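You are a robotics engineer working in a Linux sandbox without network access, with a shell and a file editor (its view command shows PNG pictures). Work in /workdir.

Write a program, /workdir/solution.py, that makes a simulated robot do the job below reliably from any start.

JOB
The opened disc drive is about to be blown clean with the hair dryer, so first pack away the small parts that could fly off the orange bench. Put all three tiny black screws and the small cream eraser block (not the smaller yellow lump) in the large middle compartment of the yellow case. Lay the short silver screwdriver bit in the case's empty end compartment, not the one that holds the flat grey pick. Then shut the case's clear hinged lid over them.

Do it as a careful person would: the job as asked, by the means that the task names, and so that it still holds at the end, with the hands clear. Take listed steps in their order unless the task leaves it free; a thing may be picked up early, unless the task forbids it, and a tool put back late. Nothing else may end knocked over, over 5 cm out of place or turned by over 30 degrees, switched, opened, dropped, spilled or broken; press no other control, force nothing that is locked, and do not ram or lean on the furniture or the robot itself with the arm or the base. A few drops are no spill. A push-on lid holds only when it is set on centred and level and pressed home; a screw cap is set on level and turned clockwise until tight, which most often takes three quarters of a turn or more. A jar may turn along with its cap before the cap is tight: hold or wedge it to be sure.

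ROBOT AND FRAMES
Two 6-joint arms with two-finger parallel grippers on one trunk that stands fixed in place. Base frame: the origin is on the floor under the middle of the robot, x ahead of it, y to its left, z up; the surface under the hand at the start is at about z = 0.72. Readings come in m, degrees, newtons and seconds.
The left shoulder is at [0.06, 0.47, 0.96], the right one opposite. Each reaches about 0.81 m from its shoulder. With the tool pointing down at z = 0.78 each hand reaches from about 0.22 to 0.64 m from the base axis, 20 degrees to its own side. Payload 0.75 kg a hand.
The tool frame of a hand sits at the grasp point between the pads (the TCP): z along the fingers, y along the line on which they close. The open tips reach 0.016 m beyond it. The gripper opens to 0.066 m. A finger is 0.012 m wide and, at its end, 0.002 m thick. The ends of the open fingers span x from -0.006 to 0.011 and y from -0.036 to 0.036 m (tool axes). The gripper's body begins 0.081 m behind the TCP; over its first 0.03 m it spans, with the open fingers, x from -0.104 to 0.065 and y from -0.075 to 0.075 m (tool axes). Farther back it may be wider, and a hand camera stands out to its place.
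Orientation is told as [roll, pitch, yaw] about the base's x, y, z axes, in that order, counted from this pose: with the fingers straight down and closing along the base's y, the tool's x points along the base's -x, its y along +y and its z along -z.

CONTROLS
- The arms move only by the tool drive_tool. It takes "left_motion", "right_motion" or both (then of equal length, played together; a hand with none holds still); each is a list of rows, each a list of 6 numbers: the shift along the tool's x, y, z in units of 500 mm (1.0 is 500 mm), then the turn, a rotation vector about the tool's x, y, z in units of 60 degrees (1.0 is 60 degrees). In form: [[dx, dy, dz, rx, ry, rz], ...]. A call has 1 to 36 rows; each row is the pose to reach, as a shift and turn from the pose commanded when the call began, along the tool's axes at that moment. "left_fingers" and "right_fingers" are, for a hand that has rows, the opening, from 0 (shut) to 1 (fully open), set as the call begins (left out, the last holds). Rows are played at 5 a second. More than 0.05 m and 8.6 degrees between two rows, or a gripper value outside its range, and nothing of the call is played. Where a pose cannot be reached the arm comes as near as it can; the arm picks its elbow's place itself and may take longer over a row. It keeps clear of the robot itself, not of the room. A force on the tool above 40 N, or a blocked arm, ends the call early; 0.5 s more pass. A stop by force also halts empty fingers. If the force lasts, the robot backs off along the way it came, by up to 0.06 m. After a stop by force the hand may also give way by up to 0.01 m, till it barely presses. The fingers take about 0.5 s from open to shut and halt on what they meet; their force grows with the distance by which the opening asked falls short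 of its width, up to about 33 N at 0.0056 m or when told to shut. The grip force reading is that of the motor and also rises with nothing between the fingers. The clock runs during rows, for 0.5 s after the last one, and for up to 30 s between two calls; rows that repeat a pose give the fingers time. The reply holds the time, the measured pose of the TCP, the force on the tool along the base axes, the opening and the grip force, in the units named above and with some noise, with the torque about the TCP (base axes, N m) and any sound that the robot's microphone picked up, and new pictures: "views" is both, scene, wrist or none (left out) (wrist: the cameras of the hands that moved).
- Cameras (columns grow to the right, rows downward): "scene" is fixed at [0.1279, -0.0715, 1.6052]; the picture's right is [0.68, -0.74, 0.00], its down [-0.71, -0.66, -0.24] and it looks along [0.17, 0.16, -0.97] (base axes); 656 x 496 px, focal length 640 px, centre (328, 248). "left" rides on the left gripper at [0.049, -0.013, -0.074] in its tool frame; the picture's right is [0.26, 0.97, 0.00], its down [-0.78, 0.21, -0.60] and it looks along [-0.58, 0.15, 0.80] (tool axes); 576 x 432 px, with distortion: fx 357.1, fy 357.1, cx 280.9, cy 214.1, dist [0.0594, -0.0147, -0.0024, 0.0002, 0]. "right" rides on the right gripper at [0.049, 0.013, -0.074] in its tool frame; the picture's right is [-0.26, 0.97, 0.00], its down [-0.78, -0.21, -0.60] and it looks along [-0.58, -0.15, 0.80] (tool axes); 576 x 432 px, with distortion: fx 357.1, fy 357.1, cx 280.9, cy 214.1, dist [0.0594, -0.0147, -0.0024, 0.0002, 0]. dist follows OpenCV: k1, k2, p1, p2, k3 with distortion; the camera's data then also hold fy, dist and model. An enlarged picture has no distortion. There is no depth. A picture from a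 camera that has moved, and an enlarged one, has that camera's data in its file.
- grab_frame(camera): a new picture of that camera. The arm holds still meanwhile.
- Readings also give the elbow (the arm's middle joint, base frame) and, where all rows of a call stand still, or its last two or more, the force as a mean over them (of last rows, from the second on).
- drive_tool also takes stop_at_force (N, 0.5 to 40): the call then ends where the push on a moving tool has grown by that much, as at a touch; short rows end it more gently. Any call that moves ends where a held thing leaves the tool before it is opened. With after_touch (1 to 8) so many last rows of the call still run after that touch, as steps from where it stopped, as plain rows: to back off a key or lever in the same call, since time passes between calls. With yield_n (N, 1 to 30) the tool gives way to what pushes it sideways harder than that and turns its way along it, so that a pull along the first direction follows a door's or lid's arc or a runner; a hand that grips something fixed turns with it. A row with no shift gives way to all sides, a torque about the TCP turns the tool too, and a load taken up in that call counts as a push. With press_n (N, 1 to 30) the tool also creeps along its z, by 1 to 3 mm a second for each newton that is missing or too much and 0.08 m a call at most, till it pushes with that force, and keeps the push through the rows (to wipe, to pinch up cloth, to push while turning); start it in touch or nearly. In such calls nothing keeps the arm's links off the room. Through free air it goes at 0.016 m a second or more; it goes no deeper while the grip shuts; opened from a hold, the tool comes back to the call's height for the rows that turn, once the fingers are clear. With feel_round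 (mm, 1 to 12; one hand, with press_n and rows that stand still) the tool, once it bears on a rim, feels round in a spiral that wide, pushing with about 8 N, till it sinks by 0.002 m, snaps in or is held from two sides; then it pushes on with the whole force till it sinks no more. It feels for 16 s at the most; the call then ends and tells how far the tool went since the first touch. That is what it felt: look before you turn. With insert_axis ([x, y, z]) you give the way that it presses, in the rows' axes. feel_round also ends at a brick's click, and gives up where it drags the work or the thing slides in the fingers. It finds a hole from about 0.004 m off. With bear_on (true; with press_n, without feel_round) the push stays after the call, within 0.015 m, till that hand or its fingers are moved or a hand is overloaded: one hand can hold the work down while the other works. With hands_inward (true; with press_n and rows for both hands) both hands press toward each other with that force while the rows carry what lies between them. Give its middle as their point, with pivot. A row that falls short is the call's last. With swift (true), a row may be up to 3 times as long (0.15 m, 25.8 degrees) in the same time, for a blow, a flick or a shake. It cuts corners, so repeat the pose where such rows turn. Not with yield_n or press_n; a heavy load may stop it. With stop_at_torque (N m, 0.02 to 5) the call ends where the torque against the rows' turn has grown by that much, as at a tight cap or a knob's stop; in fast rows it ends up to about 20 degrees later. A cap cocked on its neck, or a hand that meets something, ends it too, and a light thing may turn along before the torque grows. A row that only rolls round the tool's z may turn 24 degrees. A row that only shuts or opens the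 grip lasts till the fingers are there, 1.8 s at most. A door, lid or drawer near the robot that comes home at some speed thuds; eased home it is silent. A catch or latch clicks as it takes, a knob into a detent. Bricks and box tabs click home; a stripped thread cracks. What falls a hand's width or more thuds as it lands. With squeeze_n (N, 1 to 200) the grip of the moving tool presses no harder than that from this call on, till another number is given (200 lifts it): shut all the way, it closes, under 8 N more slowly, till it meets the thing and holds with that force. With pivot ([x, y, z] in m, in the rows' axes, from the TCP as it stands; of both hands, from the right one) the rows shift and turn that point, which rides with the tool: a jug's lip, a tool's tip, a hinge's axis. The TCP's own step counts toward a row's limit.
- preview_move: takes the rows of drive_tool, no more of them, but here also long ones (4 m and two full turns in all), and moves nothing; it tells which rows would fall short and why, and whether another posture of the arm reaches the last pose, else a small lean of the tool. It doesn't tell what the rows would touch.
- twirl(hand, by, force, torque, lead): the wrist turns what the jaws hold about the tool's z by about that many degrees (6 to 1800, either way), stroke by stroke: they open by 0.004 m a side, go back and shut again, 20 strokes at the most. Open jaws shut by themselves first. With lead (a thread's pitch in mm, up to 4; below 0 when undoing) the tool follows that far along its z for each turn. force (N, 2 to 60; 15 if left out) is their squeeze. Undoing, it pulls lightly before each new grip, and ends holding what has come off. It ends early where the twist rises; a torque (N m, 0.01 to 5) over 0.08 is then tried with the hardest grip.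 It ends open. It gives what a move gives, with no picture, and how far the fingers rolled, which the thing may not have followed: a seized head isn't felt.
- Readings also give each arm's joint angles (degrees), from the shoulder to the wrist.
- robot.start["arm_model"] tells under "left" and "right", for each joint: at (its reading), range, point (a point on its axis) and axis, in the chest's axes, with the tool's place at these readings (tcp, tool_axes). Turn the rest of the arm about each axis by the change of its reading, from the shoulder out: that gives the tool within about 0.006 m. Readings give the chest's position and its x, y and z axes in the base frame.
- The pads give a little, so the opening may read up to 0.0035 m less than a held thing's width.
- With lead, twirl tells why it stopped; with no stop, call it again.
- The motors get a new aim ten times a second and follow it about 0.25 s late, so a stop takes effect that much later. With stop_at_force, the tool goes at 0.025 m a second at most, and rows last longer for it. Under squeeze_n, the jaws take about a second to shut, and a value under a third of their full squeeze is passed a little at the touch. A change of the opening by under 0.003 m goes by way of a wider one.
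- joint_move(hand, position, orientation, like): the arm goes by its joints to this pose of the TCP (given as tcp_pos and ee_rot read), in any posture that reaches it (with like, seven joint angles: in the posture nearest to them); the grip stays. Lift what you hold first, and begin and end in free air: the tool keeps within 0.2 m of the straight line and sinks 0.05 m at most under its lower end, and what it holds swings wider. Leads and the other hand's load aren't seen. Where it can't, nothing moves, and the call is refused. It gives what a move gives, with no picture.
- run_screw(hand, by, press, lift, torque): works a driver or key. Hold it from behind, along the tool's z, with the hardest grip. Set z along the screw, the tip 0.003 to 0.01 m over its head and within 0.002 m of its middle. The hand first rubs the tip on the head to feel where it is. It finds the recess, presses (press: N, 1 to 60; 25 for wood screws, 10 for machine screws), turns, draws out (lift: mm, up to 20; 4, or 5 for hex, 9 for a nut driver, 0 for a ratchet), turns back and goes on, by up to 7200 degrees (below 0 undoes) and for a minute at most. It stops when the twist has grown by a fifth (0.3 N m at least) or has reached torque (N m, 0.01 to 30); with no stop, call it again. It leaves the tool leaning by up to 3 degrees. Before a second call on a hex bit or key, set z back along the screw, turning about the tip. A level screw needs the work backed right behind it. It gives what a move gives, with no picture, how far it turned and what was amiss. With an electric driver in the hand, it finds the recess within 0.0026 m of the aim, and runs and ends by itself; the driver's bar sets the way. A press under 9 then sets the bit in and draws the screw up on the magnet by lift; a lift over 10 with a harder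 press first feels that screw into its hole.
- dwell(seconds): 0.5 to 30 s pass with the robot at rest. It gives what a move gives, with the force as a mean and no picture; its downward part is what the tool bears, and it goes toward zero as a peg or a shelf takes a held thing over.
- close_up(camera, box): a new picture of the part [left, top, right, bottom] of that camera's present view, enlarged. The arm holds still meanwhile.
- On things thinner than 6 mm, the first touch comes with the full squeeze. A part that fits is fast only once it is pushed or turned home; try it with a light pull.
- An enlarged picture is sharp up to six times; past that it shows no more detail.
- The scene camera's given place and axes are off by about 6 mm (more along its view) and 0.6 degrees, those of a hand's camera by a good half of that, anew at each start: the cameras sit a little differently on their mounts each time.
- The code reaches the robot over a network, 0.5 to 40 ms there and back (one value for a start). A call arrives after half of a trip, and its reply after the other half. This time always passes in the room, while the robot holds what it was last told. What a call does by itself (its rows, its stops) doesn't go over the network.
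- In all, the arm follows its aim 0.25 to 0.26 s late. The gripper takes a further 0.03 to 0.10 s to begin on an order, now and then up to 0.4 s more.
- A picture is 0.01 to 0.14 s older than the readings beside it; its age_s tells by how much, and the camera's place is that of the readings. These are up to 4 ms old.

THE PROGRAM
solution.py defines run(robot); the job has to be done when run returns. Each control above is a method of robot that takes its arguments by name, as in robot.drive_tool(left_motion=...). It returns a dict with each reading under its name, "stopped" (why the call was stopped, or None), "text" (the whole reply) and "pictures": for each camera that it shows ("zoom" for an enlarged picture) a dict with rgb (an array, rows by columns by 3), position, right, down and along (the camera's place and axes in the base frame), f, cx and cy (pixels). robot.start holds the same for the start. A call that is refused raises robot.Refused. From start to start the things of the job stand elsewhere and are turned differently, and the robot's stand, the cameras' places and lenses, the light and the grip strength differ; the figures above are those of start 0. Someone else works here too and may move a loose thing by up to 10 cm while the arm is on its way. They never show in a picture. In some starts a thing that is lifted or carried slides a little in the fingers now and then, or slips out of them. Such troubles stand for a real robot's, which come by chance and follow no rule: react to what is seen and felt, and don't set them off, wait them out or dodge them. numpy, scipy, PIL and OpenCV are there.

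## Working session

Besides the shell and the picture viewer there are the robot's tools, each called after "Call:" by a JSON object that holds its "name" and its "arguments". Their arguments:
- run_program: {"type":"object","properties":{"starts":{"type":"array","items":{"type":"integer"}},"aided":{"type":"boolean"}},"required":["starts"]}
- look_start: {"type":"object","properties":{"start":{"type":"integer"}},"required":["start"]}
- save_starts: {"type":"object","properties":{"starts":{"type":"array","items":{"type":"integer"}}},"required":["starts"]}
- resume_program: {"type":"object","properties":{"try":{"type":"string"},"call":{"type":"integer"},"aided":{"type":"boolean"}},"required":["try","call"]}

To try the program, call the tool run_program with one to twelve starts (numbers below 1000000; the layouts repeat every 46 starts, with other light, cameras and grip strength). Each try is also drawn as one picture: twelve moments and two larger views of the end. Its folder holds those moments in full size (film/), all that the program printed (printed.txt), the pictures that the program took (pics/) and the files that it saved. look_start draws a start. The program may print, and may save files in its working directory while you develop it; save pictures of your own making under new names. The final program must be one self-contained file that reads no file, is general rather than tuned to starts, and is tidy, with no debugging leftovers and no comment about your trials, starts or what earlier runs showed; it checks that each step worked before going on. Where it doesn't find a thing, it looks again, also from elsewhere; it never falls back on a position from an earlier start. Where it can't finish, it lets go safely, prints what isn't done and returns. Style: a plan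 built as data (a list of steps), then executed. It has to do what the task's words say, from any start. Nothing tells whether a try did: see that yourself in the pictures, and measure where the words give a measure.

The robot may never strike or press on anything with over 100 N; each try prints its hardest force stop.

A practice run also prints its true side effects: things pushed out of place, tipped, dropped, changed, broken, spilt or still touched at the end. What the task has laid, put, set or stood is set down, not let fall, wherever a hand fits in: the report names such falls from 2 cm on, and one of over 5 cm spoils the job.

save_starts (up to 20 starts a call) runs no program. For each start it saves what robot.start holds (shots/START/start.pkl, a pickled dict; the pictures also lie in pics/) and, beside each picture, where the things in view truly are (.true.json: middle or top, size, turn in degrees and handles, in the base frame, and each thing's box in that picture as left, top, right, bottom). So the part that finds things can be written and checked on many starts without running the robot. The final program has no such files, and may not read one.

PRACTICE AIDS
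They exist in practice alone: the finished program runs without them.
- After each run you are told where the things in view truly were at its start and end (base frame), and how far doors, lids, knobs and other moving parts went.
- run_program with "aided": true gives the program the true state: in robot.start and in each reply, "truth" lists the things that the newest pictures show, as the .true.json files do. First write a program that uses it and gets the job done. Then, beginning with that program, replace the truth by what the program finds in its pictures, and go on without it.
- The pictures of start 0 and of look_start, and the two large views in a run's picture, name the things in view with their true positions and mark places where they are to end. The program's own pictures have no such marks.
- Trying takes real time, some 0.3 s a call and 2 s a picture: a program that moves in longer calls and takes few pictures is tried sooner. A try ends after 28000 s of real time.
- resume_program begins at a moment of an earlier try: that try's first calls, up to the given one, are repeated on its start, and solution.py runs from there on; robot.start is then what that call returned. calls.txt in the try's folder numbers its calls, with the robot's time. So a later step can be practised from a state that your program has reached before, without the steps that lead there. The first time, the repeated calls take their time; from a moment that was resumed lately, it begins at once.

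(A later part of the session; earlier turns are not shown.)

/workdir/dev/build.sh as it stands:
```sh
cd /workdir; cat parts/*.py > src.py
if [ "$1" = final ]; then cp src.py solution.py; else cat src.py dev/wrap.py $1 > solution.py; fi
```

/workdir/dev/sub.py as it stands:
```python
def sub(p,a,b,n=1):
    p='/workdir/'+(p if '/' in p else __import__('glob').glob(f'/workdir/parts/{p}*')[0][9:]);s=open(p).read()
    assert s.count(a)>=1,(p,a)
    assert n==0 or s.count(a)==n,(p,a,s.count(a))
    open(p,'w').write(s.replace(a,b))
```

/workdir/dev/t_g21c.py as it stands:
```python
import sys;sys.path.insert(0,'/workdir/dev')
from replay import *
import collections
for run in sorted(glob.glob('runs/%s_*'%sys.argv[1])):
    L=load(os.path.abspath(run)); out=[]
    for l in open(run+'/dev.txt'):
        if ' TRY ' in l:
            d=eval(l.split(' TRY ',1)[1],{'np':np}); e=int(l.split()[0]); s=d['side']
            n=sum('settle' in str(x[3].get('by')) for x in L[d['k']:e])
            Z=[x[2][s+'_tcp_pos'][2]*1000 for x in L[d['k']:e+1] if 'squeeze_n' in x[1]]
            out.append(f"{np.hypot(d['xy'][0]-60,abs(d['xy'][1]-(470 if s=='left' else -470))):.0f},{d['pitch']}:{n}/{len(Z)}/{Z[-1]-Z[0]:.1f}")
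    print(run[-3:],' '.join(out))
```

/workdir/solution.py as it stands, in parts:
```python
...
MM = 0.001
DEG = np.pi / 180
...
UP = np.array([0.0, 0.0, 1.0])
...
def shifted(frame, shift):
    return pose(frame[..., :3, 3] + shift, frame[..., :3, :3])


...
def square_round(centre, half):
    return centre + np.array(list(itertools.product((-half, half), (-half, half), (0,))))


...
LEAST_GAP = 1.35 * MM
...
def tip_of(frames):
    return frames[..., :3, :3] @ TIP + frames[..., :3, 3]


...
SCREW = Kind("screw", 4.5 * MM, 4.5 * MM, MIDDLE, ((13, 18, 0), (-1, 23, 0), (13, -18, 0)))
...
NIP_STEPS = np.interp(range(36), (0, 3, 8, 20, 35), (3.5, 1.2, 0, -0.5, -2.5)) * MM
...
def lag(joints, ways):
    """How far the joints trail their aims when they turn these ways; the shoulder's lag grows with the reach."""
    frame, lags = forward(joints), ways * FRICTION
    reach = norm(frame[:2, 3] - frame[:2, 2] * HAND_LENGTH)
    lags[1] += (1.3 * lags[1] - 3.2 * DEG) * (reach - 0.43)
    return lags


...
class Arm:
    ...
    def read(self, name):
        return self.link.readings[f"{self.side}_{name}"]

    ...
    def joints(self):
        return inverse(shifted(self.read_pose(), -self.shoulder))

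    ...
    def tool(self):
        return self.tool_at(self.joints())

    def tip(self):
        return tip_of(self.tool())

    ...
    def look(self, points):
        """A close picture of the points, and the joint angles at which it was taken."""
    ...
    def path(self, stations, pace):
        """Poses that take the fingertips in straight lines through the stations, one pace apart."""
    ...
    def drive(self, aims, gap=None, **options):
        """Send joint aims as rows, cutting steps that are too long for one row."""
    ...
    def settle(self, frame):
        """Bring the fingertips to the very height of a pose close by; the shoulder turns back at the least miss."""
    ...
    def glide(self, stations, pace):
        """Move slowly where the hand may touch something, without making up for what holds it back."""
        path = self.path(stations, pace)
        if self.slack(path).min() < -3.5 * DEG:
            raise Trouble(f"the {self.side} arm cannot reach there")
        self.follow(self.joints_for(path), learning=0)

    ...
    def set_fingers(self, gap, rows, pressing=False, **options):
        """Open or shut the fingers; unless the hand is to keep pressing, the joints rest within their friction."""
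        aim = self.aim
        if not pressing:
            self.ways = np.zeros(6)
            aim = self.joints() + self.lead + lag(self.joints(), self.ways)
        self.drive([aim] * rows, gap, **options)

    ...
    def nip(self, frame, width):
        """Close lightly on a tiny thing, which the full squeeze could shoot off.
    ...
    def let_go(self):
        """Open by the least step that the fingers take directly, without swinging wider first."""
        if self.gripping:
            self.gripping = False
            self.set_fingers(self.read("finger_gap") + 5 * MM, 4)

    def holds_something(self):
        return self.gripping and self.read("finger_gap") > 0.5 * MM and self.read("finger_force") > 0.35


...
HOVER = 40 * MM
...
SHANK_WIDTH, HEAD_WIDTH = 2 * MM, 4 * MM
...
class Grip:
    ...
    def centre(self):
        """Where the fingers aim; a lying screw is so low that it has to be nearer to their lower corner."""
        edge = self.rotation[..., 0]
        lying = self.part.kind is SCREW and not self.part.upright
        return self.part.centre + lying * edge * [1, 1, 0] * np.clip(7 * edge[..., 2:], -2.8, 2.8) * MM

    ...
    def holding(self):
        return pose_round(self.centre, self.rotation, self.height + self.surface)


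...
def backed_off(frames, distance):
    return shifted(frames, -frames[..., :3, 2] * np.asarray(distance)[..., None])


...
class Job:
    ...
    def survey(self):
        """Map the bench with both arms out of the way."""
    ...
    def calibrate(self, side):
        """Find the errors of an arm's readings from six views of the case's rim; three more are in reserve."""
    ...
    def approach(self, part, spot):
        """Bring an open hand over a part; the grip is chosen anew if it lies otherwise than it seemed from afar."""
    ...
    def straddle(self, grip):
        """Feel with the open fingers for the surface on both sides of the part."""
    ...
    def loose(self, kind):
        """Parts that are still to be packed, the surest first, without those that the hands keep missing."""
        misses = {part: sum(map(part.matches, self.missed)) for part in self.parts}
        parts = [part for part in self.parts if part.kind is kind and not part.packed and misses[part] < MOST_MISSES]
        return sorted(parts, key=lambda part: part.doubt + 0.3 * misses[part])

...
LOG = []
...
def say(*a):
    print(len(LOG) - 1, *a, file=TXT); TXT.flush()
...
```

```bash
cd /workdir; cat parts/30_parts.py; cat dev/sub.py
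```

```text
# ---------------------------------------------------------------- the small parts

PART_HEIGHT = 7 * MM
EMPTY_END, MIDDLE = 0, 1
# The head and the shank of a screw: radius, start and end.
SCREW_SECTIONS = np.array([[2.25, 0, 1.2], [1.15, 1.2, 6.4]]) * MM


@dataclass(frozen=True)
class Kind:
    """A kind of part, with its compartment and a spot for each piece (x and y in mm, turn in degrees)."""
    name: str
    length: float
    width: float
    compartment: int
    spots: tuple


SCREW = Kind("screw", 4.5 * MM, 4.5 * MM, MIDDLE, ((13, 18, 0), (-1, 23, 0), (13, -18, 0)))
ERASER = Kind("eraser", 26 * MM, 12 * MM, MIDDLE, ((-12, -19, 0),))
BIT = Kind("bit", 40 * MM, 7 * MM, EMPTY_END, ((-45.7, -1, 90),))


@dataclass(eq=False)
class Part:
    kind: Kind
    centre: np.ndarray
    yaw: float
    in_case: bool
    doubt: float
    upright: bool
    packed: bool = False

    def matches(self, other, leeway=4 * MM):
        return self.kind is other.kind and norm(self.centre - other.centre) < self.kind.length / 2 + leeway


class Patch:
    """The orange bench or the case's yellow floor, drawn from above out of one or more views."""

    def __init__(self, views, frame, half_x, half_y, step, in_case=False):
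        self.step, self.in_case = step, in_case
        self.grid = carry(frame, plane_grid(half_x, half_y, step, PART_HEIGHT / 2 + FLOOR * in_case))
        rgb, self.clear = views[0].sample(self.grid)
        for view in views[1:]:
            more, clear = view.sample(self.grid)
            rgb[clear] = more[clear]
            self.clear |= clear
        self.red, green, blue = channels(rgb, 0.35 * MM / step)
        weak = blue if in_case else green
        self.tint = (self.red - weak) / (self.red + weak + 50)
        # The bare bench looks paler where it gleams.
        self.bare = (self.tint > np.interp(self.red, (170, 230), (0.18, 0.1))) & (blue < 1.12 * green + 3)
        self.yellow = is_yellow(self.red, green, blue)
        # A very slanting view draws the outlines of the parts out.
        sight = views[0].camera[:3, 3] - frame[:3, 3]
        self.smear = PART_HEIGHT * max(norm(sight[:2]) / sight[2] - 0.8, 0)

    def morph(self, image, operation, size):
        cells = round(size / self.step) | 1
        return cv2.morphologyEx(image.astype(np.float32), operation, np.ones((cells, cells), np.uint8))

    def surface_tint(self, size):
        return 0.6 if self.in_case else self.morph(self.tint, cv2.MORPH_CLOSE, size)

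    def bare_share(self, cells, distance):
        """How much of a ring round a blob is bare bench."""
        reach = round(distance / self.step)
        window = tuple(slice(max(index.min() - reach, 0), index.max() + reach + 1) for index in cells)
        hull = cv2.convexHull(np.c_[cells[1] - window[1].start, cells[0] - window[0].start].astype(np.int32))
        away = ndimage.distance_transform_edt(cv2.fillConvexPoly(np.ones_like(self.red[window], np.uint8), hull, 0))
        ring = (np.rint(away) == reach) & self.clear[window]
        return self.bare[window][ring].sum() / max(ring.sum(), 1)

    def blobs(self, mask):
        """Cells and bounding rectangles of the small blobs of a mask that are wholly in view and lie apart."""
        labels, _ = ndimage.label(mask | ~self.clear, np.ones((3, 3)))
        for cells in ndimage.value_indices(labels, ignore_value=0).values():
            if (5 * MM ** 2 < len(cells[0]) * self.step ** 2 < 700 * MM ** 2 and self.clear[cells].all()
                    and (self.in_case or self.bare_share(cells, 3 * MM) > 0.75)):
                xy, length, width, yaw = bounding_rectangle(self.grid[cells])
                yield cells, xy, length + self.step, width + self.step, yaw

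    def part(self, kind, cells, xy, yaw, doubt):
        clutter = 1 if self.in_case else 1 - self.bare_share(cells, 12 * MM)
        return Part(kind, np.r_[xy, self.grid[0, 0, 2]], yaw, self.in_case, doubt + clutter, kind is SCREW)

    def screws(self):
        shade = self.red / np.maximum(self.morph(self.red, cv2.MORPH_CLOSE, 10 * MM), 1)
        dark, darkest = (0.52, 0.3) if self.in_case else (0.72, 0.38)
        tinted = 0.63 if self.in_case else np.maximum(1.25 - shade, 0.63)
        black = (shade < dark) & (self.tint < tinted * self.surface_tint(10 * MM))
        for cells, xy, length, width, yaw in self.blobs(black):
            if length < 14 * MM + self.smear and 1.8 * MM < width < 8 * MM and shade[cells].min() < darkest:
                yield self.part(SCREW, cells, xy, yaw, shade[cells].min())

    def pale_parts(self):
        surface = self.surface_tint(25 * MM)
        broad = self.morph(~self.bare, cv2.MORPH_OPEN, 24 * MM) > 0
        for share in (0.5, 0.3, 0.15) if self.in_case else (0.5,):
            for cells, xy, length, width, yaw in self.blobs((self.tint < np.maximum(share * surface, 0.08)) & ~broad):
                fill = np.sum(~self.yellow[cells] | self.in_case) * self.step ** 2 / (length * width)
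                if 22 * MM < length < 35 * MM + self.smear and 10 * MM < width < 22 * MM + self.smear and fill > 0.7:
                    yield self.part(ERASER, cells, xy, yaw, abs(length / ERASER.length - 1))
                if 25 * MM < length < 47 * MM + self.smear and 2.5 * MM < width < 10 * MM + self.smear and fill > 0.35:
                    yield self.part(BIT, cells, xy, yaw, abs(length / BIT.length - 1))

    def parts(self):
        found = [*self.screws(), *self.pale_parts()]
        return [part for k, part in enumerate(found) if not any(part.matches(other, 2 * MM) for other in found[:k])]


def parts_beside(patch, view, case, lid_angle):
    """The parts on the bench; an edge of the clear lid looks like the bit and is left out."""
    edges = view.ground(view.project(carry(lid_frame(case, lid_angle), LID_EDGES)), patch.grid[0, 0, 2])
    return [part for part in patch.parts()
            if part.doubt < 0.75 and block_distance(carry(invert(case), part.centre), CASE_CORNERS[[0, -1]]) > 0
            and not (part.kind is BIT and np.sum(norm(edges - part.centre) < 6 * MM))]


def parts_inside(view, case):
    """The parts that lie in their compartments, and screws that lie in another one."""
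    parts = Patch([view], case, 57 * MM, 34 * MM, 0.25 * MM, in_case=True).parts()
    for part in parts:
        part.packed = np.searchsorted(DIVIDERS, carry(invert(case), part.centre)[0]) == part.kind.compartment
    return [part for part in parts if part.packed or part.kind is SCREW]


def screw_shape(upright, yaw):
    """Points round the head and round the shank of a screw that stands on its head or lies on its side."""
    ring = turn(2, np.arange(0, 360, 30) * DEG)[:, 0]
    shape = np.array([np.vstack([ring * radius + UP * z for z in ends]) for radius, *ends in SCREW_SECTIONS])
    if not upright:
        shape = (shape - UP * MM) @ (turn(2, yaw) @ turn(1, 100 * DEG)).T
    return shape - UP * (shape[..., 2].min() + PART_HEIGHT / 2)


def fit_screw(view, screw):
    """The screw in the posture and at the place in which its outline suits a close view best, and how well.

    One that lies with its shank toward the camera looks as if it stood, so its known posture is favoured.
    """
    patch = Patch([view], on_bench(screw.centre), 14 * MM, 14 * MM, 0.125 * MM, screw.in_case)
    grey, dark = (values / np.percentile(values, 70) for values in (patch.tint, patch.red))
    black = np.clip(np.maximum(1.6 - 2 * grey, 2.4 - 6 * dark), 0, 1) * patch.clear
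    neighbours = ndimage.binary_propagation(np.zeros_like(black), mask=black > 0.6, border_value=1)
    black[ndimage.binary_dilation(neighbours, iterations=4)] = 0
    half, fits = round(10 * MM / patch.step), []
    for upright, yaw in [(True, screw.yaw)] + [(False, yaw) for yaw in np.arange(0, 360, 10) * DEG]:
        outline = np.zeros((2 * half + 1, 2 * half + 1), np.float32)
        for points in view.ground(view.project(screw.centre + screw_shape(upright, yaw)), screw.centre[2]):
            cells = np.rint((points - screw.centre)[:, :2] / patch.step + half).astype(np.int32)
            cv2.fillConvexPoly(outline, cv2.convexHull(cells), 1)
        scores = cv2.matchTemplate(black.astype(np.float32), outline, cv2.TM_CCOEFF_NORMED)
        _, score, _, (column, row) = cv2.minMaxLoc(scores)
        fits.append((replace(screw, centre=patch.grid[row + half, column + half], yaw=yaw, upright=upright), score))
    return max(fits, key=lambda fit: fit[1] + (0.02 if screw.upright else -0.1) * fit[0].upright)


def sub(p,a,b,n=1):
    p='/workdir/'+(p if '/' in p else __import__('glob').glob(f'/workdir/parts/{p}*')[0][9:]);s=open(p).read()
    assert s.count(a)>=1,(p,a)
    assert n==0 or s.count(a)==n,(p,a,s.count(a))
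    open(p,'w').write(s.replace(a,b))
```

```bash
cd /workdir; cp -r parts dev/parts_057; python - <<'EOF'
import sys; sys.path.insert(0,'dev')
from sub import sub
sub('50','''    def set_fingers(self, gap, rows, pressing=False, **options):
        """Open or shut the fingers; unless the hand is to keep pressing, the joints rest within their friction."""
        aim = self.aim
        if not pressing:
            self.ways = np.zeros(6)
            aim = self.joints() + self.lead + lag(self.joints(), self.ways)
        self.drive([aim] * rows, gap, **options)

    def clasp(self):
        self.gripping = True
        self.set_fingers(0, 6, pressing=True, squeeze_n=SQUEEZE)
''','''    def rest(self):
        """Stop leading the joints; returns the aim that lies in the middle of their friction."""
        self.ways = np.zeros(6)
        return self.joints() + self.lead + lag(self.joints(), self.ways)

    def clasp(self):
        self.gripping = True
        self.drive([self.aim] * 6, 0, squeeze_n=SQUEEZE)
''')
sub('50','''        self.gripping = True
        for gap in np.maximum(width + NIP_STEPS, LEAST_GAP):
            self.settle(frame)
            self.set_fingers(gap, 2, squeeze_n=200)
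''','''        self.settle(frame)
        self.gripping, resting = True, self.rest()
        for gap in np.maximum(width + NIP_STEPS, LEAST_GAP):
            creep = np.clip(self.tip()[2] - tip_of(frame)[2], -1.5 * MM, 1.5 * MM)
            self.drive([resting + creep * AGAINST_CREEP] * 2, gap, squeeze_n=200)
''')
sub('50','''            self.set_fingers(gap + 6 * MM, 1)
''','''            self.drive([self.aim], gap + 6 * MM)
''')
sub('50','''            self.set_fingers(self.read("finger_gap") + 5 * MM, 4)
''','''            self.drive([self.rest()] * 4, self.read("finger_gap") + 5 * MM)
''')
sub('50','''SQUEEZE = 16
''','''# Joints at rest creep; the shoulder's aim leans against that in proportion to the fingertips' rise.
AGAINST_CREEP = np.array([0, 0.33, 0, 0, 0, 0]) * DEG / MM
SQUEEZE = 16
''')
EOF
grep -n set_fingers parts/*; cat > dev/g22.py <<'EOF'

import sys
FORCE = [None]
_leanings = leanings
def leanings(yaws):
    yaw, pitch, roll, costs = _leanings(yaws)
    if FORCE[0] is not None and sys._getframe(1).f_code.co_name == 'plan_grip':
        costs = costs + 100 * (np.abs(pitch - FORCE[0] * DEG) > DEG)
    return yaw, pitch, roll, costs
def trial(robot):
    job = Job(robot); job.survey(); job.calibrate('left'); job.calibrate('right')
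    rng = np.random.default_rng(int(abs(job.room.case[0, 3]) * 1e6))
    part = None
    for n in range(130):
        if len(LOG) > CALLS: break
        try:
            if part is None or n % 5 == 0:
                if n: job.survey()
                ps = sorted((p for p in job.loose(SCREW) if p.doubt < .5 and not p.in_case), key=lambda p: p.centre[1])
                if not ps: break
                part = ps[n // 5 % len(ps)]
            job.tried = job.tried[-1:] if rng.random() < .5 else []
            try: grip = job.approach(part, SCREW.spots[0])
            except Trouble: job.missed += [part] * 2; raise
            arm = grip.arm; part = grip.part
            job.straddle(grip)
            k = len(LOG) - 1; why = ''; after = None
            rd = lambda: (round(arm.read('finger_gap') / MM, 1), round(arm.read('finger_force'), 1))
            try:
                arm.nip(grip.holding(), SHANK_WIDTH if part.upright else HEAD_WIDTH)
                if arm.read('finger_gap') > 2.3 * MM or not part.upright:
                    here = arm.tool(); arm.glide([backed_off(here, 15 * MM)], 6 * MM); after = rd(); arm.glide([shifted(here, UP * 2.5 * MM)], 3 * MM)
            except Trouble as t: why = 'left' if 'held' in str(t) else 'nothing' if 'nothing' in str(t) else str(t)[-80:]
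            ok = not why and arm.holds_something()
            seq = [(round(e[1][arm.side + '_fingers'] * 66, 2), round(e[2][arm.side + '_finger_gap'] / MM, 1), round(e[2][arm.side + '_finger_force'], 1)) for e in LOG[k + 1:] if 'squeeze_n' in e[1]]
            if not ok: arm.look(square_round(part.centre, 25 * MM))
            say('TRY', repr(dict(k=k, ok=bool(ok), up=part.upright, pitch=round(grip.pitch / DEG), roll=round(grip.roll / DEG), across=round(grip.across / DEG), xy=(part.centre[:2] / MM).round(1).tolist(), side=arm.side, seq=seq, why=why, after=after)))
            arm.let_go()
            if ok and part.upright and n % 5 >= 1:
                f = shifted(grip.holding(), UP * 2.6 * MM); arm.settle(f)
                arm.glide([shifted(f, f[:3, 1] * 9 * MM)], 9 * MM); ok = False
            arm.glide([backed_off(arm.tool(), HOVER)], 10 * MM)
            if not ok: part = None
        except Trouble:
            part = None
            for a in job.arms.values():
                with suppress(Trouble): a.let_go()
CALLS = 1100
EOF
bash dev/build.sh dev/g22.py; python -c "import ast;ast.parse(open('/workdir/solution.py').read())"
```

```text
(no output)
```

Call:
{"name": "run_program", "arguments": {"starts": [129,139,140,143,146,147], "aided": true}}

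```text
start 129: the program ran to its end; ended at 1252 s after 1104 calls; force stops 0; side effects: none; picture: runs/058_start129/film.png
truly, at the start (base frame, m): screw case middle well top [0.475, -0.072, 0.723], turned -90.0 degrees; laptop screw middle [0.5, -0.314, 0.723], turned 102.0 degrees; eraser middle [0.435, 0.051, 0.723], turned -116.0 degrees; driver bit middle [0.343, 0.081, 0.723], turned -94.0 degrees; screw case near well top [0.433, -0.072, 0.723], turned -90.0 degrees; clear case lid middle [0.48, -0.126, 0.774], turned to 110.0 degrees (shut 0.0, open 180.0); hair dryer cord middle [0.593, -0.253, 0.726]; screw case middle [0.48, -0.07, 0.729], turned -90.0 degrees; prying pick middle [0.524, -0.055, 0.724], turned -90.0 degrees; mains tester middle [0.722, -0.211, 0.727], turned 5.0 degrees; flat screwdriver middle [0.765, -0.221, 0.729], turned 11.0 degrees; near memory clip middle [0.717, -0.038, 0.748], turned to 0.0 degrees (shut 0.0, open 4.0); rosin lump middle [0.692, -0.443, 0.744], turned -90.0 degrees; memory module middle [0.751, -0.03, 0.746], turned -85.0 degrees; opened laptop middle [0.746, -0.019, 0.74], turned -85.0 degrees; solder coil middle [0.721, -0.467, 0.746], turned -90.0 degrees
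truly, at the end (base frame, m): screw case middle well top [0.475, -0.072, 0.723], turned -90.0 degrees; laptop screw middle [0.494, 0.021, 0.722], turned -108.0 degrees; eraser middle [0.435, 0.051, 0.723], turned -116.0 degrees; driver bit middle [0.343, 0.081, 0.723], turned -94.0 degrees; screw case near well top [0.433, -0.072, 0.723], turned -90.0 degrees; clear case lid middle [0.48, -0.126, 0.774], turned to 110.0 degrees (shut 0.0, open 180.0); screw case middle [0.48, -0.07, 0.729], turned -90.0 degrees; prying pick middle [0.524, -0.055, 0.724], turned -90.0 degrees; near memory clip middle [0.717, -0.038, 0.748], turned to 0.0 degrees (shut 0.0, open 4.0); black laptop lid middle [0.745, -0.019, 0.723], turned to -0.0 degrees (shut 0.0, open 125.0); opened laptop middle [0.746, -0.019, 0.74], turned -85.0 degrees; memory module middle [0.751, -0.03, 0.746], turned -85.0 degrees; hair dryer cord middle [0.593, -0.253, 0.726]; far memory clip middle [0.786, -0.032, 0.748], turned to 0.0 degrees (shut 0.0, open 4.0); mains tester middle [0.722, -0.211, 0.727], turned 5.0 degrees; laser sled middle [0.785, 0.085, 0.76], slid to 0.0 (shut 0.0, open 0.016)
truly, parts that move: clear case lid turns from 0 (shut) to 180 (open) degrees: 110 at the start, 110 to 110 on the way, 110 at the end; near memory clip turns from 0 (shut) to 4 (open) degrees: 0 at the start, 0 to 0 on the way, 0 at the end; black laptop lid turns from 0 (shut) to 125 (open) degrees: -0 at the start, -0 to -0 on the way, -0 at the end; far memory clip turns from 0 (shut) to 4 (open) degrees: 0 at the start, 0 to 0 on the way, 0 at the end; laser sled slides from 0 (shut) to 16 (open) mm: 0 at the start, 0 to 0 on the way, 0 at the end; silver laptop lid turns from 0 (shut) to 130 (open) degrees: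 -0 at the start, -0 to -0 on the way, -0 at the end; tweezer arm turns from 0 (shut) to 3 (open) degrees: -0 at the start, -0 to -0 on the way, -0 at the end; zero knob turns from -90 (shut) to 90 (open) degrees: -0 at the start, -0 to -0 on the way, -0 at the end

start 139: the program ran to its end; ended at 1255 s after 1116 calls; force stops 0; side effects: none; picture: runs/058_start139/film.png
truly, at the start (base frame, m): screw case middle well top [0.475, -0.072, 0.723], turned -90.0 degrees; laptop screw middle [0.474, -0.009, 0.723], turned 175.0 degrees; eraser middle [0.549, 0.126, 0.723], turned -89.0 degrees; driver bit middle [0.369, -0.043, 0.723], turned -61.0 degrees; screw case near well top [0.433, -0.072, 0.723], turned -90.0 degrees; clear case lid middle [0.48, -0.126, 0.774], turned to 110.0 degrees (shut 0.0, open 180.0); screw case middle [0.48, -0.07, 0.729], turned -90.0 degrees; prying pick middle [0.524, -0.055, 0.724], turned -90.0 degrees; test lead middle [0.607, 0.325, 0.73]; red meter plug middle [0.651, 0.316, 0.758], turned -102.0 degrees; network plug middle [0.603, 0.356, 0.724], turned -137.0 degrees; near memory clip middle [0.717, -0.038, 0.748], turned to 0.0 degrees (shut 0.0, open 4.0); zero knob middle [0.704, 0.308, 0.755], turned to -0.0 degrees (shut -90.0, open 90.0); hair dryer cord middle [0.593, -0.253, 0.726]; range dial middle [0.687, 0.352, 0.756], turned to -0.0 degrees (shut 0.0, open 330.0); memory module middle [0.751, -0.03, 0.746], turned -85.0 degrees
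truly, at the end (base frame, m): screw case middle well top [0.475, -0.072, 0.723], turned -90.0 degrees; laptop screw middle [0.454, -0.015, 0.722], turned -74.0 degrees; eraser middle [0.549, 0.126, 0.723], turned -89.0 degrees; screw case near well top [0.433, -0.072, 0.723], turned -90.0 degrees; clear case lid middle [0.48, -0.126, 0.774], turned to 110.1 degrees (shut 0.0, open 180.0); screw case middle [0.48, -0.07, 0.729], turned -90.0 degrees; prying pick middle [0.524, -0.055, 0.724], turned -90.0 degrees; near memory clip middle [0.717, -0.038, 0.748], turned to 0.0 degrees (shut 0.0, open 4.0); hair dryer cord middle [0.593, -0.253, 0.726]; black laptop lid middle [0.745, -0.019, 0.723], turned to -0.0 degrees (shut 0.0, open 125.0); opened laptop middle [0.746, -0.019, 0.74], turned -85.0 degrees; memory module middle [0.751, -0.03, 0.746], turned -85.0 degrees; far memory clip middle [0.786, -0.032, 0.748], turned to 0.0 degrees (shut 0.0, open 4.0); laser sled middle [0.785, 0.086, 0.76], slid to 0.0 (shut 0.0, open 0.016); disc drive middle [0.805, 0.051, 0.758], turned -101.0 degrees; drive spindle middle [0.805, 0.053, 0.76], turned to -0.0 degrees (shut 0.0, open 360.0)
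truly, parts that move: clear case lid turns from 0 (shut) to 180 (open) degrees: 110 at the start, 110 to 110.1 on the way, 110.1 at the end; near memory clip turns from 0 (shut) to 4 (open) degrees: 0 at the start, 0 to 0 on the way, 0 at the end; zero knob turns from -90 (shut) to 90 (open) degrees: -0 at the start, -0 to -0 on the way, -0 at the end; range dial turns from 0 (shut) to 330 (open) degrees: -0 at the start, -0 to -0 on the way, -0 at the end; black laptop lid turns from 0 (shut) to 125 (open) degrees: -0 at the start, -0 to -0 on the way, -0 at the end; laser sled slides from 0 (shut) to 16 (open) mm: 0 at the start, 0 to 0 on the way, 0 at the end; far memory clip turns from 0 (shut) to 4 (open) degrees: 0 at the start, 0 to 0 on the way, 0 at the end; drive spindle turns from 0 (shut) to 360 (open) degrees: -0 at the start, -0 to -0 on the way, -0 at the end

start 140: the program ran to its end; ended at 1452 s after 1201 calls; force stops 0; side effects: screw on the floor; picture: runs/058_start140/film.png
truly, at the start (base frame, m): screw case middle well top [0.457, 0.003, 0.723], turned -45.0 degrees; laptop screw middle [0.577, -0.089, 0.723], turned -178.0 degrees; eraser middle [0.351, 0.151, 0.723], turned 111.0 degrees; driver bit middle [0.374, 0.019, 0.723], turned 41.0 degrees; screw case near well top [0.428, -0.027, 0.723], turned -45.0 degrees; clear case lid middle [0.499, -0.032, 0.774], turned to 110.0 degrees (shut 0.0, open 180.0); screw case middle [0.46, 0.007, 0.729], turned -45.0 degrees; red meter plug middle [0.307, 0.401, 0.758], turned -57.0 degrees; test lead middle [0.27, 0.377, 0.73]; zero knob middle [0.351, 0.433, 0.755], turned to -0.0 degrees (shut -90.0, open 90.0); prying pick middle [0.48, 0.049, 0.724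], turned -45.0 degrees; laser sled middle [0.565, 0.333, 0.76], slid to 0.0 (shut 0.0, open 0.016); range dial middle [0.307, 0.452, 0.756], turned to -0.0 degrees (shut 0.0, open 330.0); network plug middle [0.245, 0.395, 0.724], turned -92.0 degrees; near memory clip middle [0.604, 0.198, 0.748], turned to 0.0 degrees (shut 0.0, open 4.0); drive spindle middle [0.602, 0.324, 0.76], turned to -0.0 degrees (shut 0.0, open 360.0)
truly, at the end (base frame, m): screw case middle well top [0.457, 0.003, 0.723], turned -45.0 degrees; laptop screw middle [0.21, 0.037, 0.722], turned 8.0 degrees; eraser middle [0.352, 0.151, 0.723], turned 111.0 degrees; driver bit middle [0.374, 0.019, 0.723], turned 41.0 degrees; screw case near well top [0.428, -0.027, 0.723], turned -45.0 degrees; clear case lid middle [0.499, -0.032, 0.774], turned to 110.0 degrees (shut 0.0, open 180.0); screw case middle [0.46, 0.007, 0.729], turned -45.0 degrees; prying pick middle [0.48, 0.049, 0.724], turned -45.0 degrees; test lead middle [0.27, 0.377, 0.73]; red meter plug middle [0.307, 0.401, 0.758], turned -57.0 degrees; near memory clip middle [0.604, 0.198, 0.748], turned to 0.0 degrees (shut 0.0, open 4.0); zero knob middle [0.351, 0.433, 0.755], turned to -0.0 degrees (shut -90.0, open 90.0); range dial middle [0.307, 0.452, 0.756], turned to -0.0 degrees (shut 0.0, open 330.0); black laptop lid middle [0.611, 0.23, 0.723], turned to -0.0 degrees (shut 0.0, open 125.0); opened laptop middle [0.612, 0.231, 0.74], turned -40.0 degrees; memory module middle [0.623, 0.227, 0.746], turned -40.0 degrees
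truly, parts that move: clear case lid turns from 0 (shut) to 180 (open) degrees: 110 at the start, 110 to 110 on the way, 110 at the end; zero knob turns from -90 (shut) to 90 (open) degrees: -0 at the start, -0 to -0 on the way, -0 at the end; laser sled slides from 0 (shut) to 16 (open) mm: 0 at the start, 0 to 0 on the way, 0 at the end; range dial turns from 0 (shut) to 330 (open) degrees: -0 at the start, -0 to -0 on the way, -0 at the end; near memory clip turns from 0 (shut) to 4 (open) degrees: 0 at the start, 0 to 0 on the way, 0 at the end; drive spindle turns from 0 (shut) to 360 (open) degrees: -0 at the start, -0 to -0 on the way, -0 at the end; black laptop lid turns from 0 (shut) to 125 (open) degrees: -0 at the start, -0 to -0 on the way, -0 at the end; far memory clip turns from 0 (shut) to 4 (open) degrees: 0 at the start, 0 to 0 on the way, 0 at the end

start 143: the program ran to its end; ended at 1309 s after 1101 calls; force stops 0; side effects: none; picture: runs/058_start143/film.png
truly, at the start (base frame, m): laptop screw middle [0.453, 0.063, 0.723], turned 111.0 degrees; screw case middle well top [0.492, -0.033, 0.723], turned -45.0 degrees; laptop screw middle [0.399, 0.065, 0.723], turned 38.0 degrees; eraser middle [0.447, 0.091, 0.723], turned -136.0 degrees; driver bit middle [0.339, -0.122, 0.723], turned -91.0 degrees; screw case near well top [0.463, -0.062, 0.723], turned -45.0 degrees; clear case lid middle [0.535, -0.068, 0.774], turned to 110.0 degrees (shut 0.0, open 180.0); prying pick middle [0.515, 0.013, 0.724], turned -45.0 degrees; screw case middle [0.495, -0.028, 0.729], turned -45.0 degrees; red meter plug middle [0.343, 0.366, 0.758], turned -57.0 degrees; test lead middle [0.306, 0.341, 0.73]; near memory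 clip middle [0.64, 0.162, 0.748], turned to 0.0 degrees (shut 0.0, open 4.0); laser sled middle [0.601, 0.297, 0.76], slid to 0.0 (shut 0.0, open 0.016); zero knob middle [0.386, 0.398, 0.755], turned to -0.0 degrees (shut -90.0, open 90.0); memory module middle [0.659, 0.192, 0.746], turned -40.0 degrees; opened laptop middle [0.647, 0.196, 0.74], turned -40.0 degrees
truly, at the end (base frame, m): laptop screw middle [0.461, 0.089, 0.722], turned 83.0 degrees; screw case middle well top [0.492, -0.033, 0.723], turned -45.0 degrees; laptop screw middle [0.43, 0.078, 0.722], turned 5.0 degrees; eraser middle [0.454, 0.099, 0.723], turned -137.0 degrees; driver bit middle [0.339, -0.122, 0.723], turned -91.0 degrees; screw case near well top [0.463, -0.062, 0.723], turned -45.0 degrees; clear case lid middle [0.535, -0.068, 0.774], turned to 110.0 degrees (shut 0.0, open 180.0); prying pick middle [0.515, 0.013, 0.724], turned -45.0 degrees; screw case middle [0.495, -0.028, 0.729], turned -45.0 degrees; near memory clip middle [0.64, 0.162, 0.748], turned to 0.0 degrees (shut 0.0, open 4.0); black laptop lid middle [0.646, 0.195, 0.723], turned to -0.0 degrees (shut 0.0, open 125.0); opened laptop middle [0.647, 0.196, 0.74], turned -40.0 degrees; memory module middle [0.659, 0.192, 0.746], turned -40.0 degrees; laser sled middle [0.601, 0.297, 0.76], slid to 0.0 (shut 0.0, open 0.016); test lead middle [0.306, 0.341, 0.73]; far memory clip middle [0.685, 0.216, 0.748], turned to 0.0 degrees (shut 0.0, open 4.0)
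truly, parts that move: clear case lid turns from 0 (shut) to 180 (open) degrees: 110 at the start, 110 to 110 on the way, 110 at the end; near memory clip turns from 0 (shut) to 4 (open) degrees: 0 at the start, 0 to 0 on the way, 0 at the end; laser sled slides from 0 (shut) to 16 (open) mm: 0 at the start, 0 to 0 on the way, 0 at the end; zero knob turns from -90 (shut) to 90 (open) degrees: -0 at the start, -0 to -0 on the way, -0 at the end; range dial turns from 0 (shut) to 330 (open) degrees: -0 at the start, -0 to -0 on the way, -0 at the end; black laptop lid turns from 0 (shut) to 125 (open) degrees: -0 at the start, -0 to -0 on the way, -0 at the end; far memory clip turns from 0 (shut) to 4 (open) degrees: 0 at the start, 0 to 0 on the way, 0 at the end; drive spindle turns from 0 (shut) to 360 (open) degrees: -0 at the start, -0 to -0 on the way, -0 at the end

start 146: the program ran to its end; ended at 1219 s after 1114 calls; force stops 0; side effects: none; picture: runs/058_start146/film.png
truly, at the start (base frame, m): laptop screw middle [0.459, 0.055, 0.723], turned 11.0 degrees; screw case middle well top [0.475, -0.072, 0.723], turned -90.0 degrees; laptop screw middle [0.473, -0.151, 0.723], turned 68.0 degrees; eraser middle [0.509, 0.108, 0.723], turned -162.0 degrees; driver bit middle [0.371, -0.003, 0.723], turned -22.0 degrees; screw case near well top [0.433, -0.072, 0.723], turned -90.0 degrees; clear case lid middle [0.48, -0.126, 0.774], turned to 110.0 degrees (shut 0.0, open 180.0); hair dryer cord middle [0.593, -0.253, 0.726]; screw case middle [0.48, -0.07, 0.729], turned -90.0 degrees; test lead middle [0.607, 0.325, 0.73]; red meter plug middle [0.651, 0.316, 0.758], turned -102.0 degrees; network plug middle [0.603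, 0.356, 0.724], turned -137.0 degrees; prying pick middle [0.524, -0.055, 0.724], turned -90.0 degrees; mains tester middle [0.722, -0.211, 0.727], turned 5.0 degrees; flat screwdriver middle [0.765, -0.221, 0.729], turned 11.0 degrees; zero knob middle [0.704, 0.308, 0.755], turned to -0.0 degrees (shut -90.0, open 90.0)
truly, at the end (base frame, m): laptop screw middle [0.46, 0.054, 0.723], turned 13.0 degrees; screw case middle well top [0.475, -0.072, 0.723], turned -90.0 degrees; laptop screw middle [0.482, -0.149, 0.723], turned 89.0 degrees; eraser middle [0.509, 0.108, 0.723], turned -162.0 degrees; driver bit middle [0.371, -0.003, 0.723], turned -22.0 degrees; screw case near well top [0.433, -0.072, 0.723], turned -90.0 degrees; clear case lid middle [0.48, -0.126, 0.774], turned to 110.0 degrees (shut 0.0, open 180.0); screw case middle [0.48, -0.07, 0.729], turned -90.0 degrees; prying pick middle [0.524, -0.055, 0.724], turned -90.0 degrees; hair dryer cord middle [0.593, -0.253, 0.726]; mains tester middle [0.722, -0.211, 0.727], turned 5.0 degrees; near memory clip middle [0.717, -0.038, 0.748], turned to 0.0 degrees (shut 0.0, open 4.0); opened laptop middle [0.746, -0.019, 0.74], turned -85.0 degrees; memory module middle [0.751, -0.03, 0.746], turned -85.0 degrees; black laptop lid middle [0.745, -0.019, 0.723], turned to -0.0 degrees (shut 0.0, open 125.0); far memory clip middle [0.786, -0.032, 0.748], turned to 0.0 degrees (shut 0.0, open 4.0)
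truly, parts that move: clear case lid turns from 0 (shut) to 180 (open) degrees: 110 at the start, 110 to 110 on the way, 110 at the end; zero knob turns from -90 (shut) to 90 (open) degrees: -0 at the start, -0 to -0 on the way, -0 at the end; silver laptop lid turns from 0 (shut) to 130 (open) degrees: -0 at the start, -0 to -0 on the way, -0 at the end; near memory clip turns from 0 (shut) to 4 (open) degrees: 0 at the start, 0 to 0 on the way, 0 at the end; black laptop lid turns from 0 (shut) to 125 (open) degrees: -0 at the start, -0 to -0 on the way, -0 at the end; far memory clip turns from 0 (shut) to 4 (open) degrees: 0 at the start, 0 to 0 on the way, 0 at the end; laser sled slides from 0 (shut) to 16 (open) mm: 0 at the start, 0 to 0 on the way, 0 at the end; range dial turns from 0 (shut) to 330 (open) degrees: -0 at the start, -0 to -0 on the way, -0 at the end

start 147: the program ran to its end; ended at 1322 s after 1127 calls; force stops 0; side effects: none; picture: runs/058_start147/film.png
truly, at the start (base frame, m): screw case middle well top [0.457, 0.002, 0.723], turned -45.0 degrees; laptop screw middle [0.549, -0.141, 0.723], turned -106.0 degrees; eraser middle [0.401, 0.066, 0.723], turned -51.0 degrees; driver bit middle [0.238, 0.115, 0.723], turned 154.0 degrees; screw case near well top [0.428, -0.027, 0.723], turned -45.0 degrees; clear case lid middle [0.499, -0.033, 0.774], turned to 110.0 degrees (shut 0.0, open 180.0); laser sled middle [0.565, 0.333, 0.76], slid to 0.0 (shut 0.0, open 0.016); near memory clip middle [0.604, 0.198, 0.748], turned to 0.0 degrees (shut 0.0, open 4.0); drive spindle middle [0.602, 0.324, 0.76], turned to -0.0 degrees (shut 0.0, open 360.0); prying pick middle [0.48, 0.048, 0.724], turned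 -45.0 degrees; disc tray middle [0.593, 0.339, 0.756], slid to 0.0 (shut 0.0, open 0.095); memory module middle [0.623, 0.227, 0.746], turned -40.0 degrees; disc drive middle [0.603, 0.323, 0.758], turned -56.0 degrees; opened laptop middle [0.612, 0.231, 0.74], turned -40.0 degrees; red meter plug middle [0.307, 0.401, 0.758], turned -57.0 degrees; black laptop lid middle [0.611, 0.23, 0.723], turned to -0.0 degrees (shut 0.0, open 125.0)
truly, at the end (base frame, m): screw case middle well top [0.457, 0.002, 0.723], turned -45.0 degrees; laptop screw middle [0.257, -0.015, 0.722], turned -128.0 degrees; eraser middle [0.401, 0.066, 0.723], turned -51.0 degrees; driver bit middle [0.238, 0.115, 0.723], turned 154.0 degrees; screw case near well top [0.428, -0.027, 0.723], turned -45.0 degrees; clear case lid middle [0.499, -0.033, 0.774], turned to 110.0 degrees (shut 0.0, open 180.0); screw case middle [0.46, 0.007, 0.729], turned -45.0 degrees; prying pick middle [0.48, 0.048, 0.724], turned -45.0 degrees; test lead middle [0.27, 0.377, 0.73]; hair dryer cord middle [0.669, -0.042, 0.726]; near memory clip middle [0.604, 0.198, 0.748], turned to 0.0 degrees (shut 0.0, open 4.0); network plug middle [0.245, 0.395, 0.724], turned -92.0 degrees; red meter plug middle [0.307, 0.401, 0.758], turned -57.0 degrees; black laptop lid middle [0.611, 0.23, 0.723], turned to -0.0 degrees (shut 0.0, open 125.0); opened laptop middle [0.612, 0.231, 0.74], turned -40.0 degrees; memory module middle [0.623, 0.227, 0.746], turned -40.0 degrees
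truly, parts that move: clear case lid turns from 0 (shut) to 180 (open) degrees: 110 at the start, 110 to 110 on the way, 110 at the end; laser sled slides from 0 (shut) to 16 (open) mm: 0 at the start, 0 to 0 on the way, 0 at the end; near memory clip turns from 0 (shut) to 4 (open) degrees: 0 at the start, 0 to 0 on the way, 0 at the end; drive spindle turns from 0 (shut) to 360 (open) degrees: -0 at the start, -0 to -0 on the way, -0 at the end; disc tray slides from 0 (shut) to 95 (open) mm: 0 at the start, 0 to 0 on the way, 0 at the end; black laptop lid turns from 0 (shut) to 125 (open) degrees: -0 at the start, -0 to -0 on the way, -0 at the end; range dial turns from 0 (shut) to 330 (open) degrees: -0 at the start, -0 to -0 on the way, -0 at the end; zero knob turns from -90 (shut) to 90 (open) degrees: -0 at the start, -0 to -0 on the way, -0 at the end
```

```bash
cd /workdir; python dev/t_g21.py 058; python dev/t_g21c.py 058; grep -h -i "thud" runs/058*/dev.txt | head
```

```text
up flat 55 fail 2 tries [ 4.   8.  10.  11.  15.4 20. ] gap [ 0 45  5  0  3  0] force [12 14 20  5  2  0] after [0 0 0 0 0 3]
up pitched 21 fail 0 tries [ 7.  9.  9. 11. 16. 16.] gap [ 0 21  0  0  0  0] force [8 7 6 0 0 0] after [0 0 0 0 0 0]
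lying flat 30 fail 18 tries [ 6.    8.75  9.   10.5  22.85 30.  ] gap [0 1 0 0 8 3] force [2 4 6 0 0 0] after [8 1 0 1 3 7]
lying pitched 7 fail 6 tries [19. 19. 19. 19. 19. 19.] gap [0 0 0 1 0 0] force [0 0 1 0 0 0] after [0 1 0 0 0 1]
129 571 ly 0 0 31 [(2.43, 1.9, 0.1), (2.3, 2.7, 0.0), (2.17, 1.1, 0.2)] nothing None moved 6
129 912 ly 10 0 31 [(2.43, 2.7, 0.1), (2.3, 1.9, 0.0), (2.17, 1.1, 0.0)] nothing None moved 11
129 1012 ly 25 0 31 [(2.43, 2.3, 0.0), (2.3, 2.7, 0.1), (2.17, 1.1, 0.1)] nothing None moved 4
139 778 ly 30 0 35 [(1.9, 1.7, 0.0), (1.77, 2.3, 0.1), (1.63, 1.0, 0.0)] nothing None moved 139
140 427 ly 0 0 36 [(1.77, 1.4, 0.0), (1.63, 1.7, 0.0), (1.5, 1.0, 0.0)] nothing None moved 143
140 681 ly -15 0 30 [(2.57, 3.1, 0.1), (2.43, 2.9, 0.1), (2.3, 1.9, 1.4)]  (1.4, 0.1) moved 2
140 775 ly 30 0 7 [(4.96, 5.5, 0.1), (4.72, 4.8, 0.1), (4.48, 3.8, 1.1)]  (3.8, 0.4) moved 5
140 825 ly -15 0 36 [(1.77, 1.7, 0.1), (1.63, 2.4, 0.0), (1.5, 1.2, 0.1)] nothing None moved 9
140 926 ly 30 0 31 [(2.43, 2.2, 0.1), (2.3, 2.4, 0.0), (2.17, 1.2, 0.0)] nothing None moved 7
140 1019 ly -20 0 34 [(2.03, 2.2, 0.0), (1.9, 1.9, 0.0), (1.77, 1.2, 0.1)] nothing None moved 3
140 1122 ly 35 0 33 [(2.17, 1.7, 0.1), (2.03, 2.4, 0.1), (1.9, 1.2, 0.1)] nothing None moved None
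143 231 ly 0 0 35 [(1.9, 2.5, 0.1), (1.77, 2.2, 0.0), (1.63, 1.1, 0.2)] nothing None moved 53
143 484 ly 0 0 23 [(3.5, 4.0, 0.1), (3.37, 4.3, 0.1), (3.23, 3.3, 1.3)]  (2.9, 0.1) moved 8
143 651 ly 0 0 11 [(4.0, 4.6, 0.0), (3.96, 4.6, 0.0), (3.92, 3.0, 27.9)]  (4.6, 0.2) moved 7
143 836 ly 0 0 36 [(1.77, 1.5, 0.0), (1.63, 1.6, 0.1), (1.5, 2.2, 0.0)] nothing None moved 9
143 994 ly 0 0 26 [(3.1, 2.5, 0.1), (2.97, 2.2, 0.0), (2.83, 2.7, 1.2)]  (2.5, 0.0) moved 5
146 273 up 0 0 17 [(1.75, 1.5, 0.1), (1.71, 2.3, 0.2), (1.67, 0.8, 0.0)] nothing None moved 2
146 431 ly 0 0 35 [(1.9, 1.5, 0.1), (1.77, 2.7, 0.1), (1.63, 0.8, 0.1)] nothing None moved 5
146 683 ly 0 0 31 [(2.43, 2.7, 0.1), (2.3, 3.0, 0.1), (2.17, 1.1, 0.1)] nothing None moved 15
146 781 ly 0 0 34 [(2.03, 1.9, 0.0), (1.9, 1.9, 0.1), (1.77, 1.1, 0.1)] nothing None moved 14
147 203 up -5 0 16 [(1.79, 2.0, 0.1), (1.75, 2.4, 0.0), (1.71, 2.6, 0.2)] left None moved 1
147 423 ly -10 0 12 [(3.96, 3.9, 0.9), (3.92, 4.1, 0.8), (3.87, 4.3, 1.1)]  (4.1, 0.0) moved 4
147 486 ly 0 0 36 [(1.77, 1.5, 0.1), (1.63, 2.0, 0.1), (1.5, 1.9, 0.0)] nothing None moved 13
147 953 ly 5 0 12 [(3.96, 4.9, 0.0), (3.92, 3.9, 0.8), (3.87, 3.7, 1.3)]  (3.6, 0.0) moved 8
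147 1011 ly 5 0 7 [(4.96, 5.3, 0.1), (4.72, 4.9, 0.9), (4.48, 4.4, 1.1)]  (4.1, 0.0) moved 3
147 1055 ly 5 0 11 [(4.0, 4.9, 0.0), (3.96, 4.1, 0.1), (3.92, 0.0, 3.6)]  (4.1, 0.0) moved 5
129 480,0:3/11/1.0 481,0:8/9/0.2 477,0:5/8/0.5 479,0:8/8/0.4 482,0:7/10/0.3 668,30:3/9/1.3 516,0:3/10/0.5 516,0:4/16/0.4 513,0:5/10/0.4 514,0:2/9/0.5 517,0:18/31/0.2 479,0:4/18/0.9 479,0:3/8/0.3 479,0:5/9/0.5 476,0:3/8/0.1 474,0:5/9/0.4 620,10:11/31/2.7 665,25:2/31/0.9
139 490,20:4/7/0.4 490,-20:3/9/0.8 486,20:3/16/0.8 488,-20:2/13/0.7 484,20:6/8/0.5 622,-15:16/10/0.9 623,15:7/11/3.8 619,-15:4/10/0.4 611,5:1/8/0.6 612,-10:9/9/0.9 447,0:5/9/-0.1 446,0:2/8/0.2 444,0:1/11/0.6 444,0:1/7/0.5 444,0:2/10/0.3 487,30:3/35/1.3 440,0:4/9/0.3 441,0:1/10/0.8 441,0:1/11/0.3 439,0:2/11/0.4 608,-10:4/10/1.8 609,-10:3/10/1.7
140 639,20:2/9/3.6 641,20:38/11/3.2 644,20:15/19/1.5 457,25:4/7/0.5 427,0:2/11/0.8 426,0:3/7/0.8 426,0:3/9/1.2 428,0:4/36/1.6 453,25:1/8/0.3 449,25:14/9/0.3 450,-20:5/9/1.0 456,-15:3/30/0.4 454,30:5/7/1.3 458,-15:2/36/0.5 455,30:3/31/1.1 455,-20:6/34/0.5 453,35:11/33/0.6
143 567,-5:7/8/3.0 567,-5:4/15/1.7 529,0:2/11/0.5 566,0:4/9/-0.4 563,0:1/35/2.0 527,0:6/10/0.8 526,0:4/15/1.6 523,0:5/20/0.6 524,0:4/23/2.6 529,0:2/17/0.6 528,0:3/8/-0.4 529,0:7/11/-0.4 528,0:6/30/3.0 533,0:10/8/0.4 562,0:9/36/-0.3 537,0:11/15/-0.5 530,0:7/26/3.6 533,0:3/9/0.7
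146 518,20:16/10/0.2 523,-20:4/9/0.5 518,20:6/10/-0.2 467,0:3/17/2.0 657,30:12/9/0.0 464,0:7/35/0.3 428,0:2/7/0.0 427,0:6/11/0.8 425,0:4/10/0.2 422,0:10/31/0.3 418,0:2/34/0.6 523,20:8/11/0.7 523,-20:8/10/0.5 518,20:1/16/0.7 525,25:1/12/0.7 531,-20:6/10/0.2
147 583,-10:9/11/1.3 583,10:7/10/0.1 578,-5:5/14/-2.0 579,-5:18/16/1.0 580,-10:2/10/2.5 498,0:4/9/0.7 499,0:1/7/1.1 495,0:1/7/0.6 492,-10:11/12/-0.3 492,0:16/36/1.3 419,0:1/10/0.3 419,0:1/10/0.6 417,0:12/10/0.3 421,0:1/9/0.1 421,0:1/9/0.5 574,-5:6/6/-1.3 571,5:1/7/1.2 568,-5:7/4/-0.5 489,5:5/12/1.0 489,5:2/7/-1.0 532,5:5/11/5.1 532,10:1/6/-0.7
354    !! None ['heard: thud']
```

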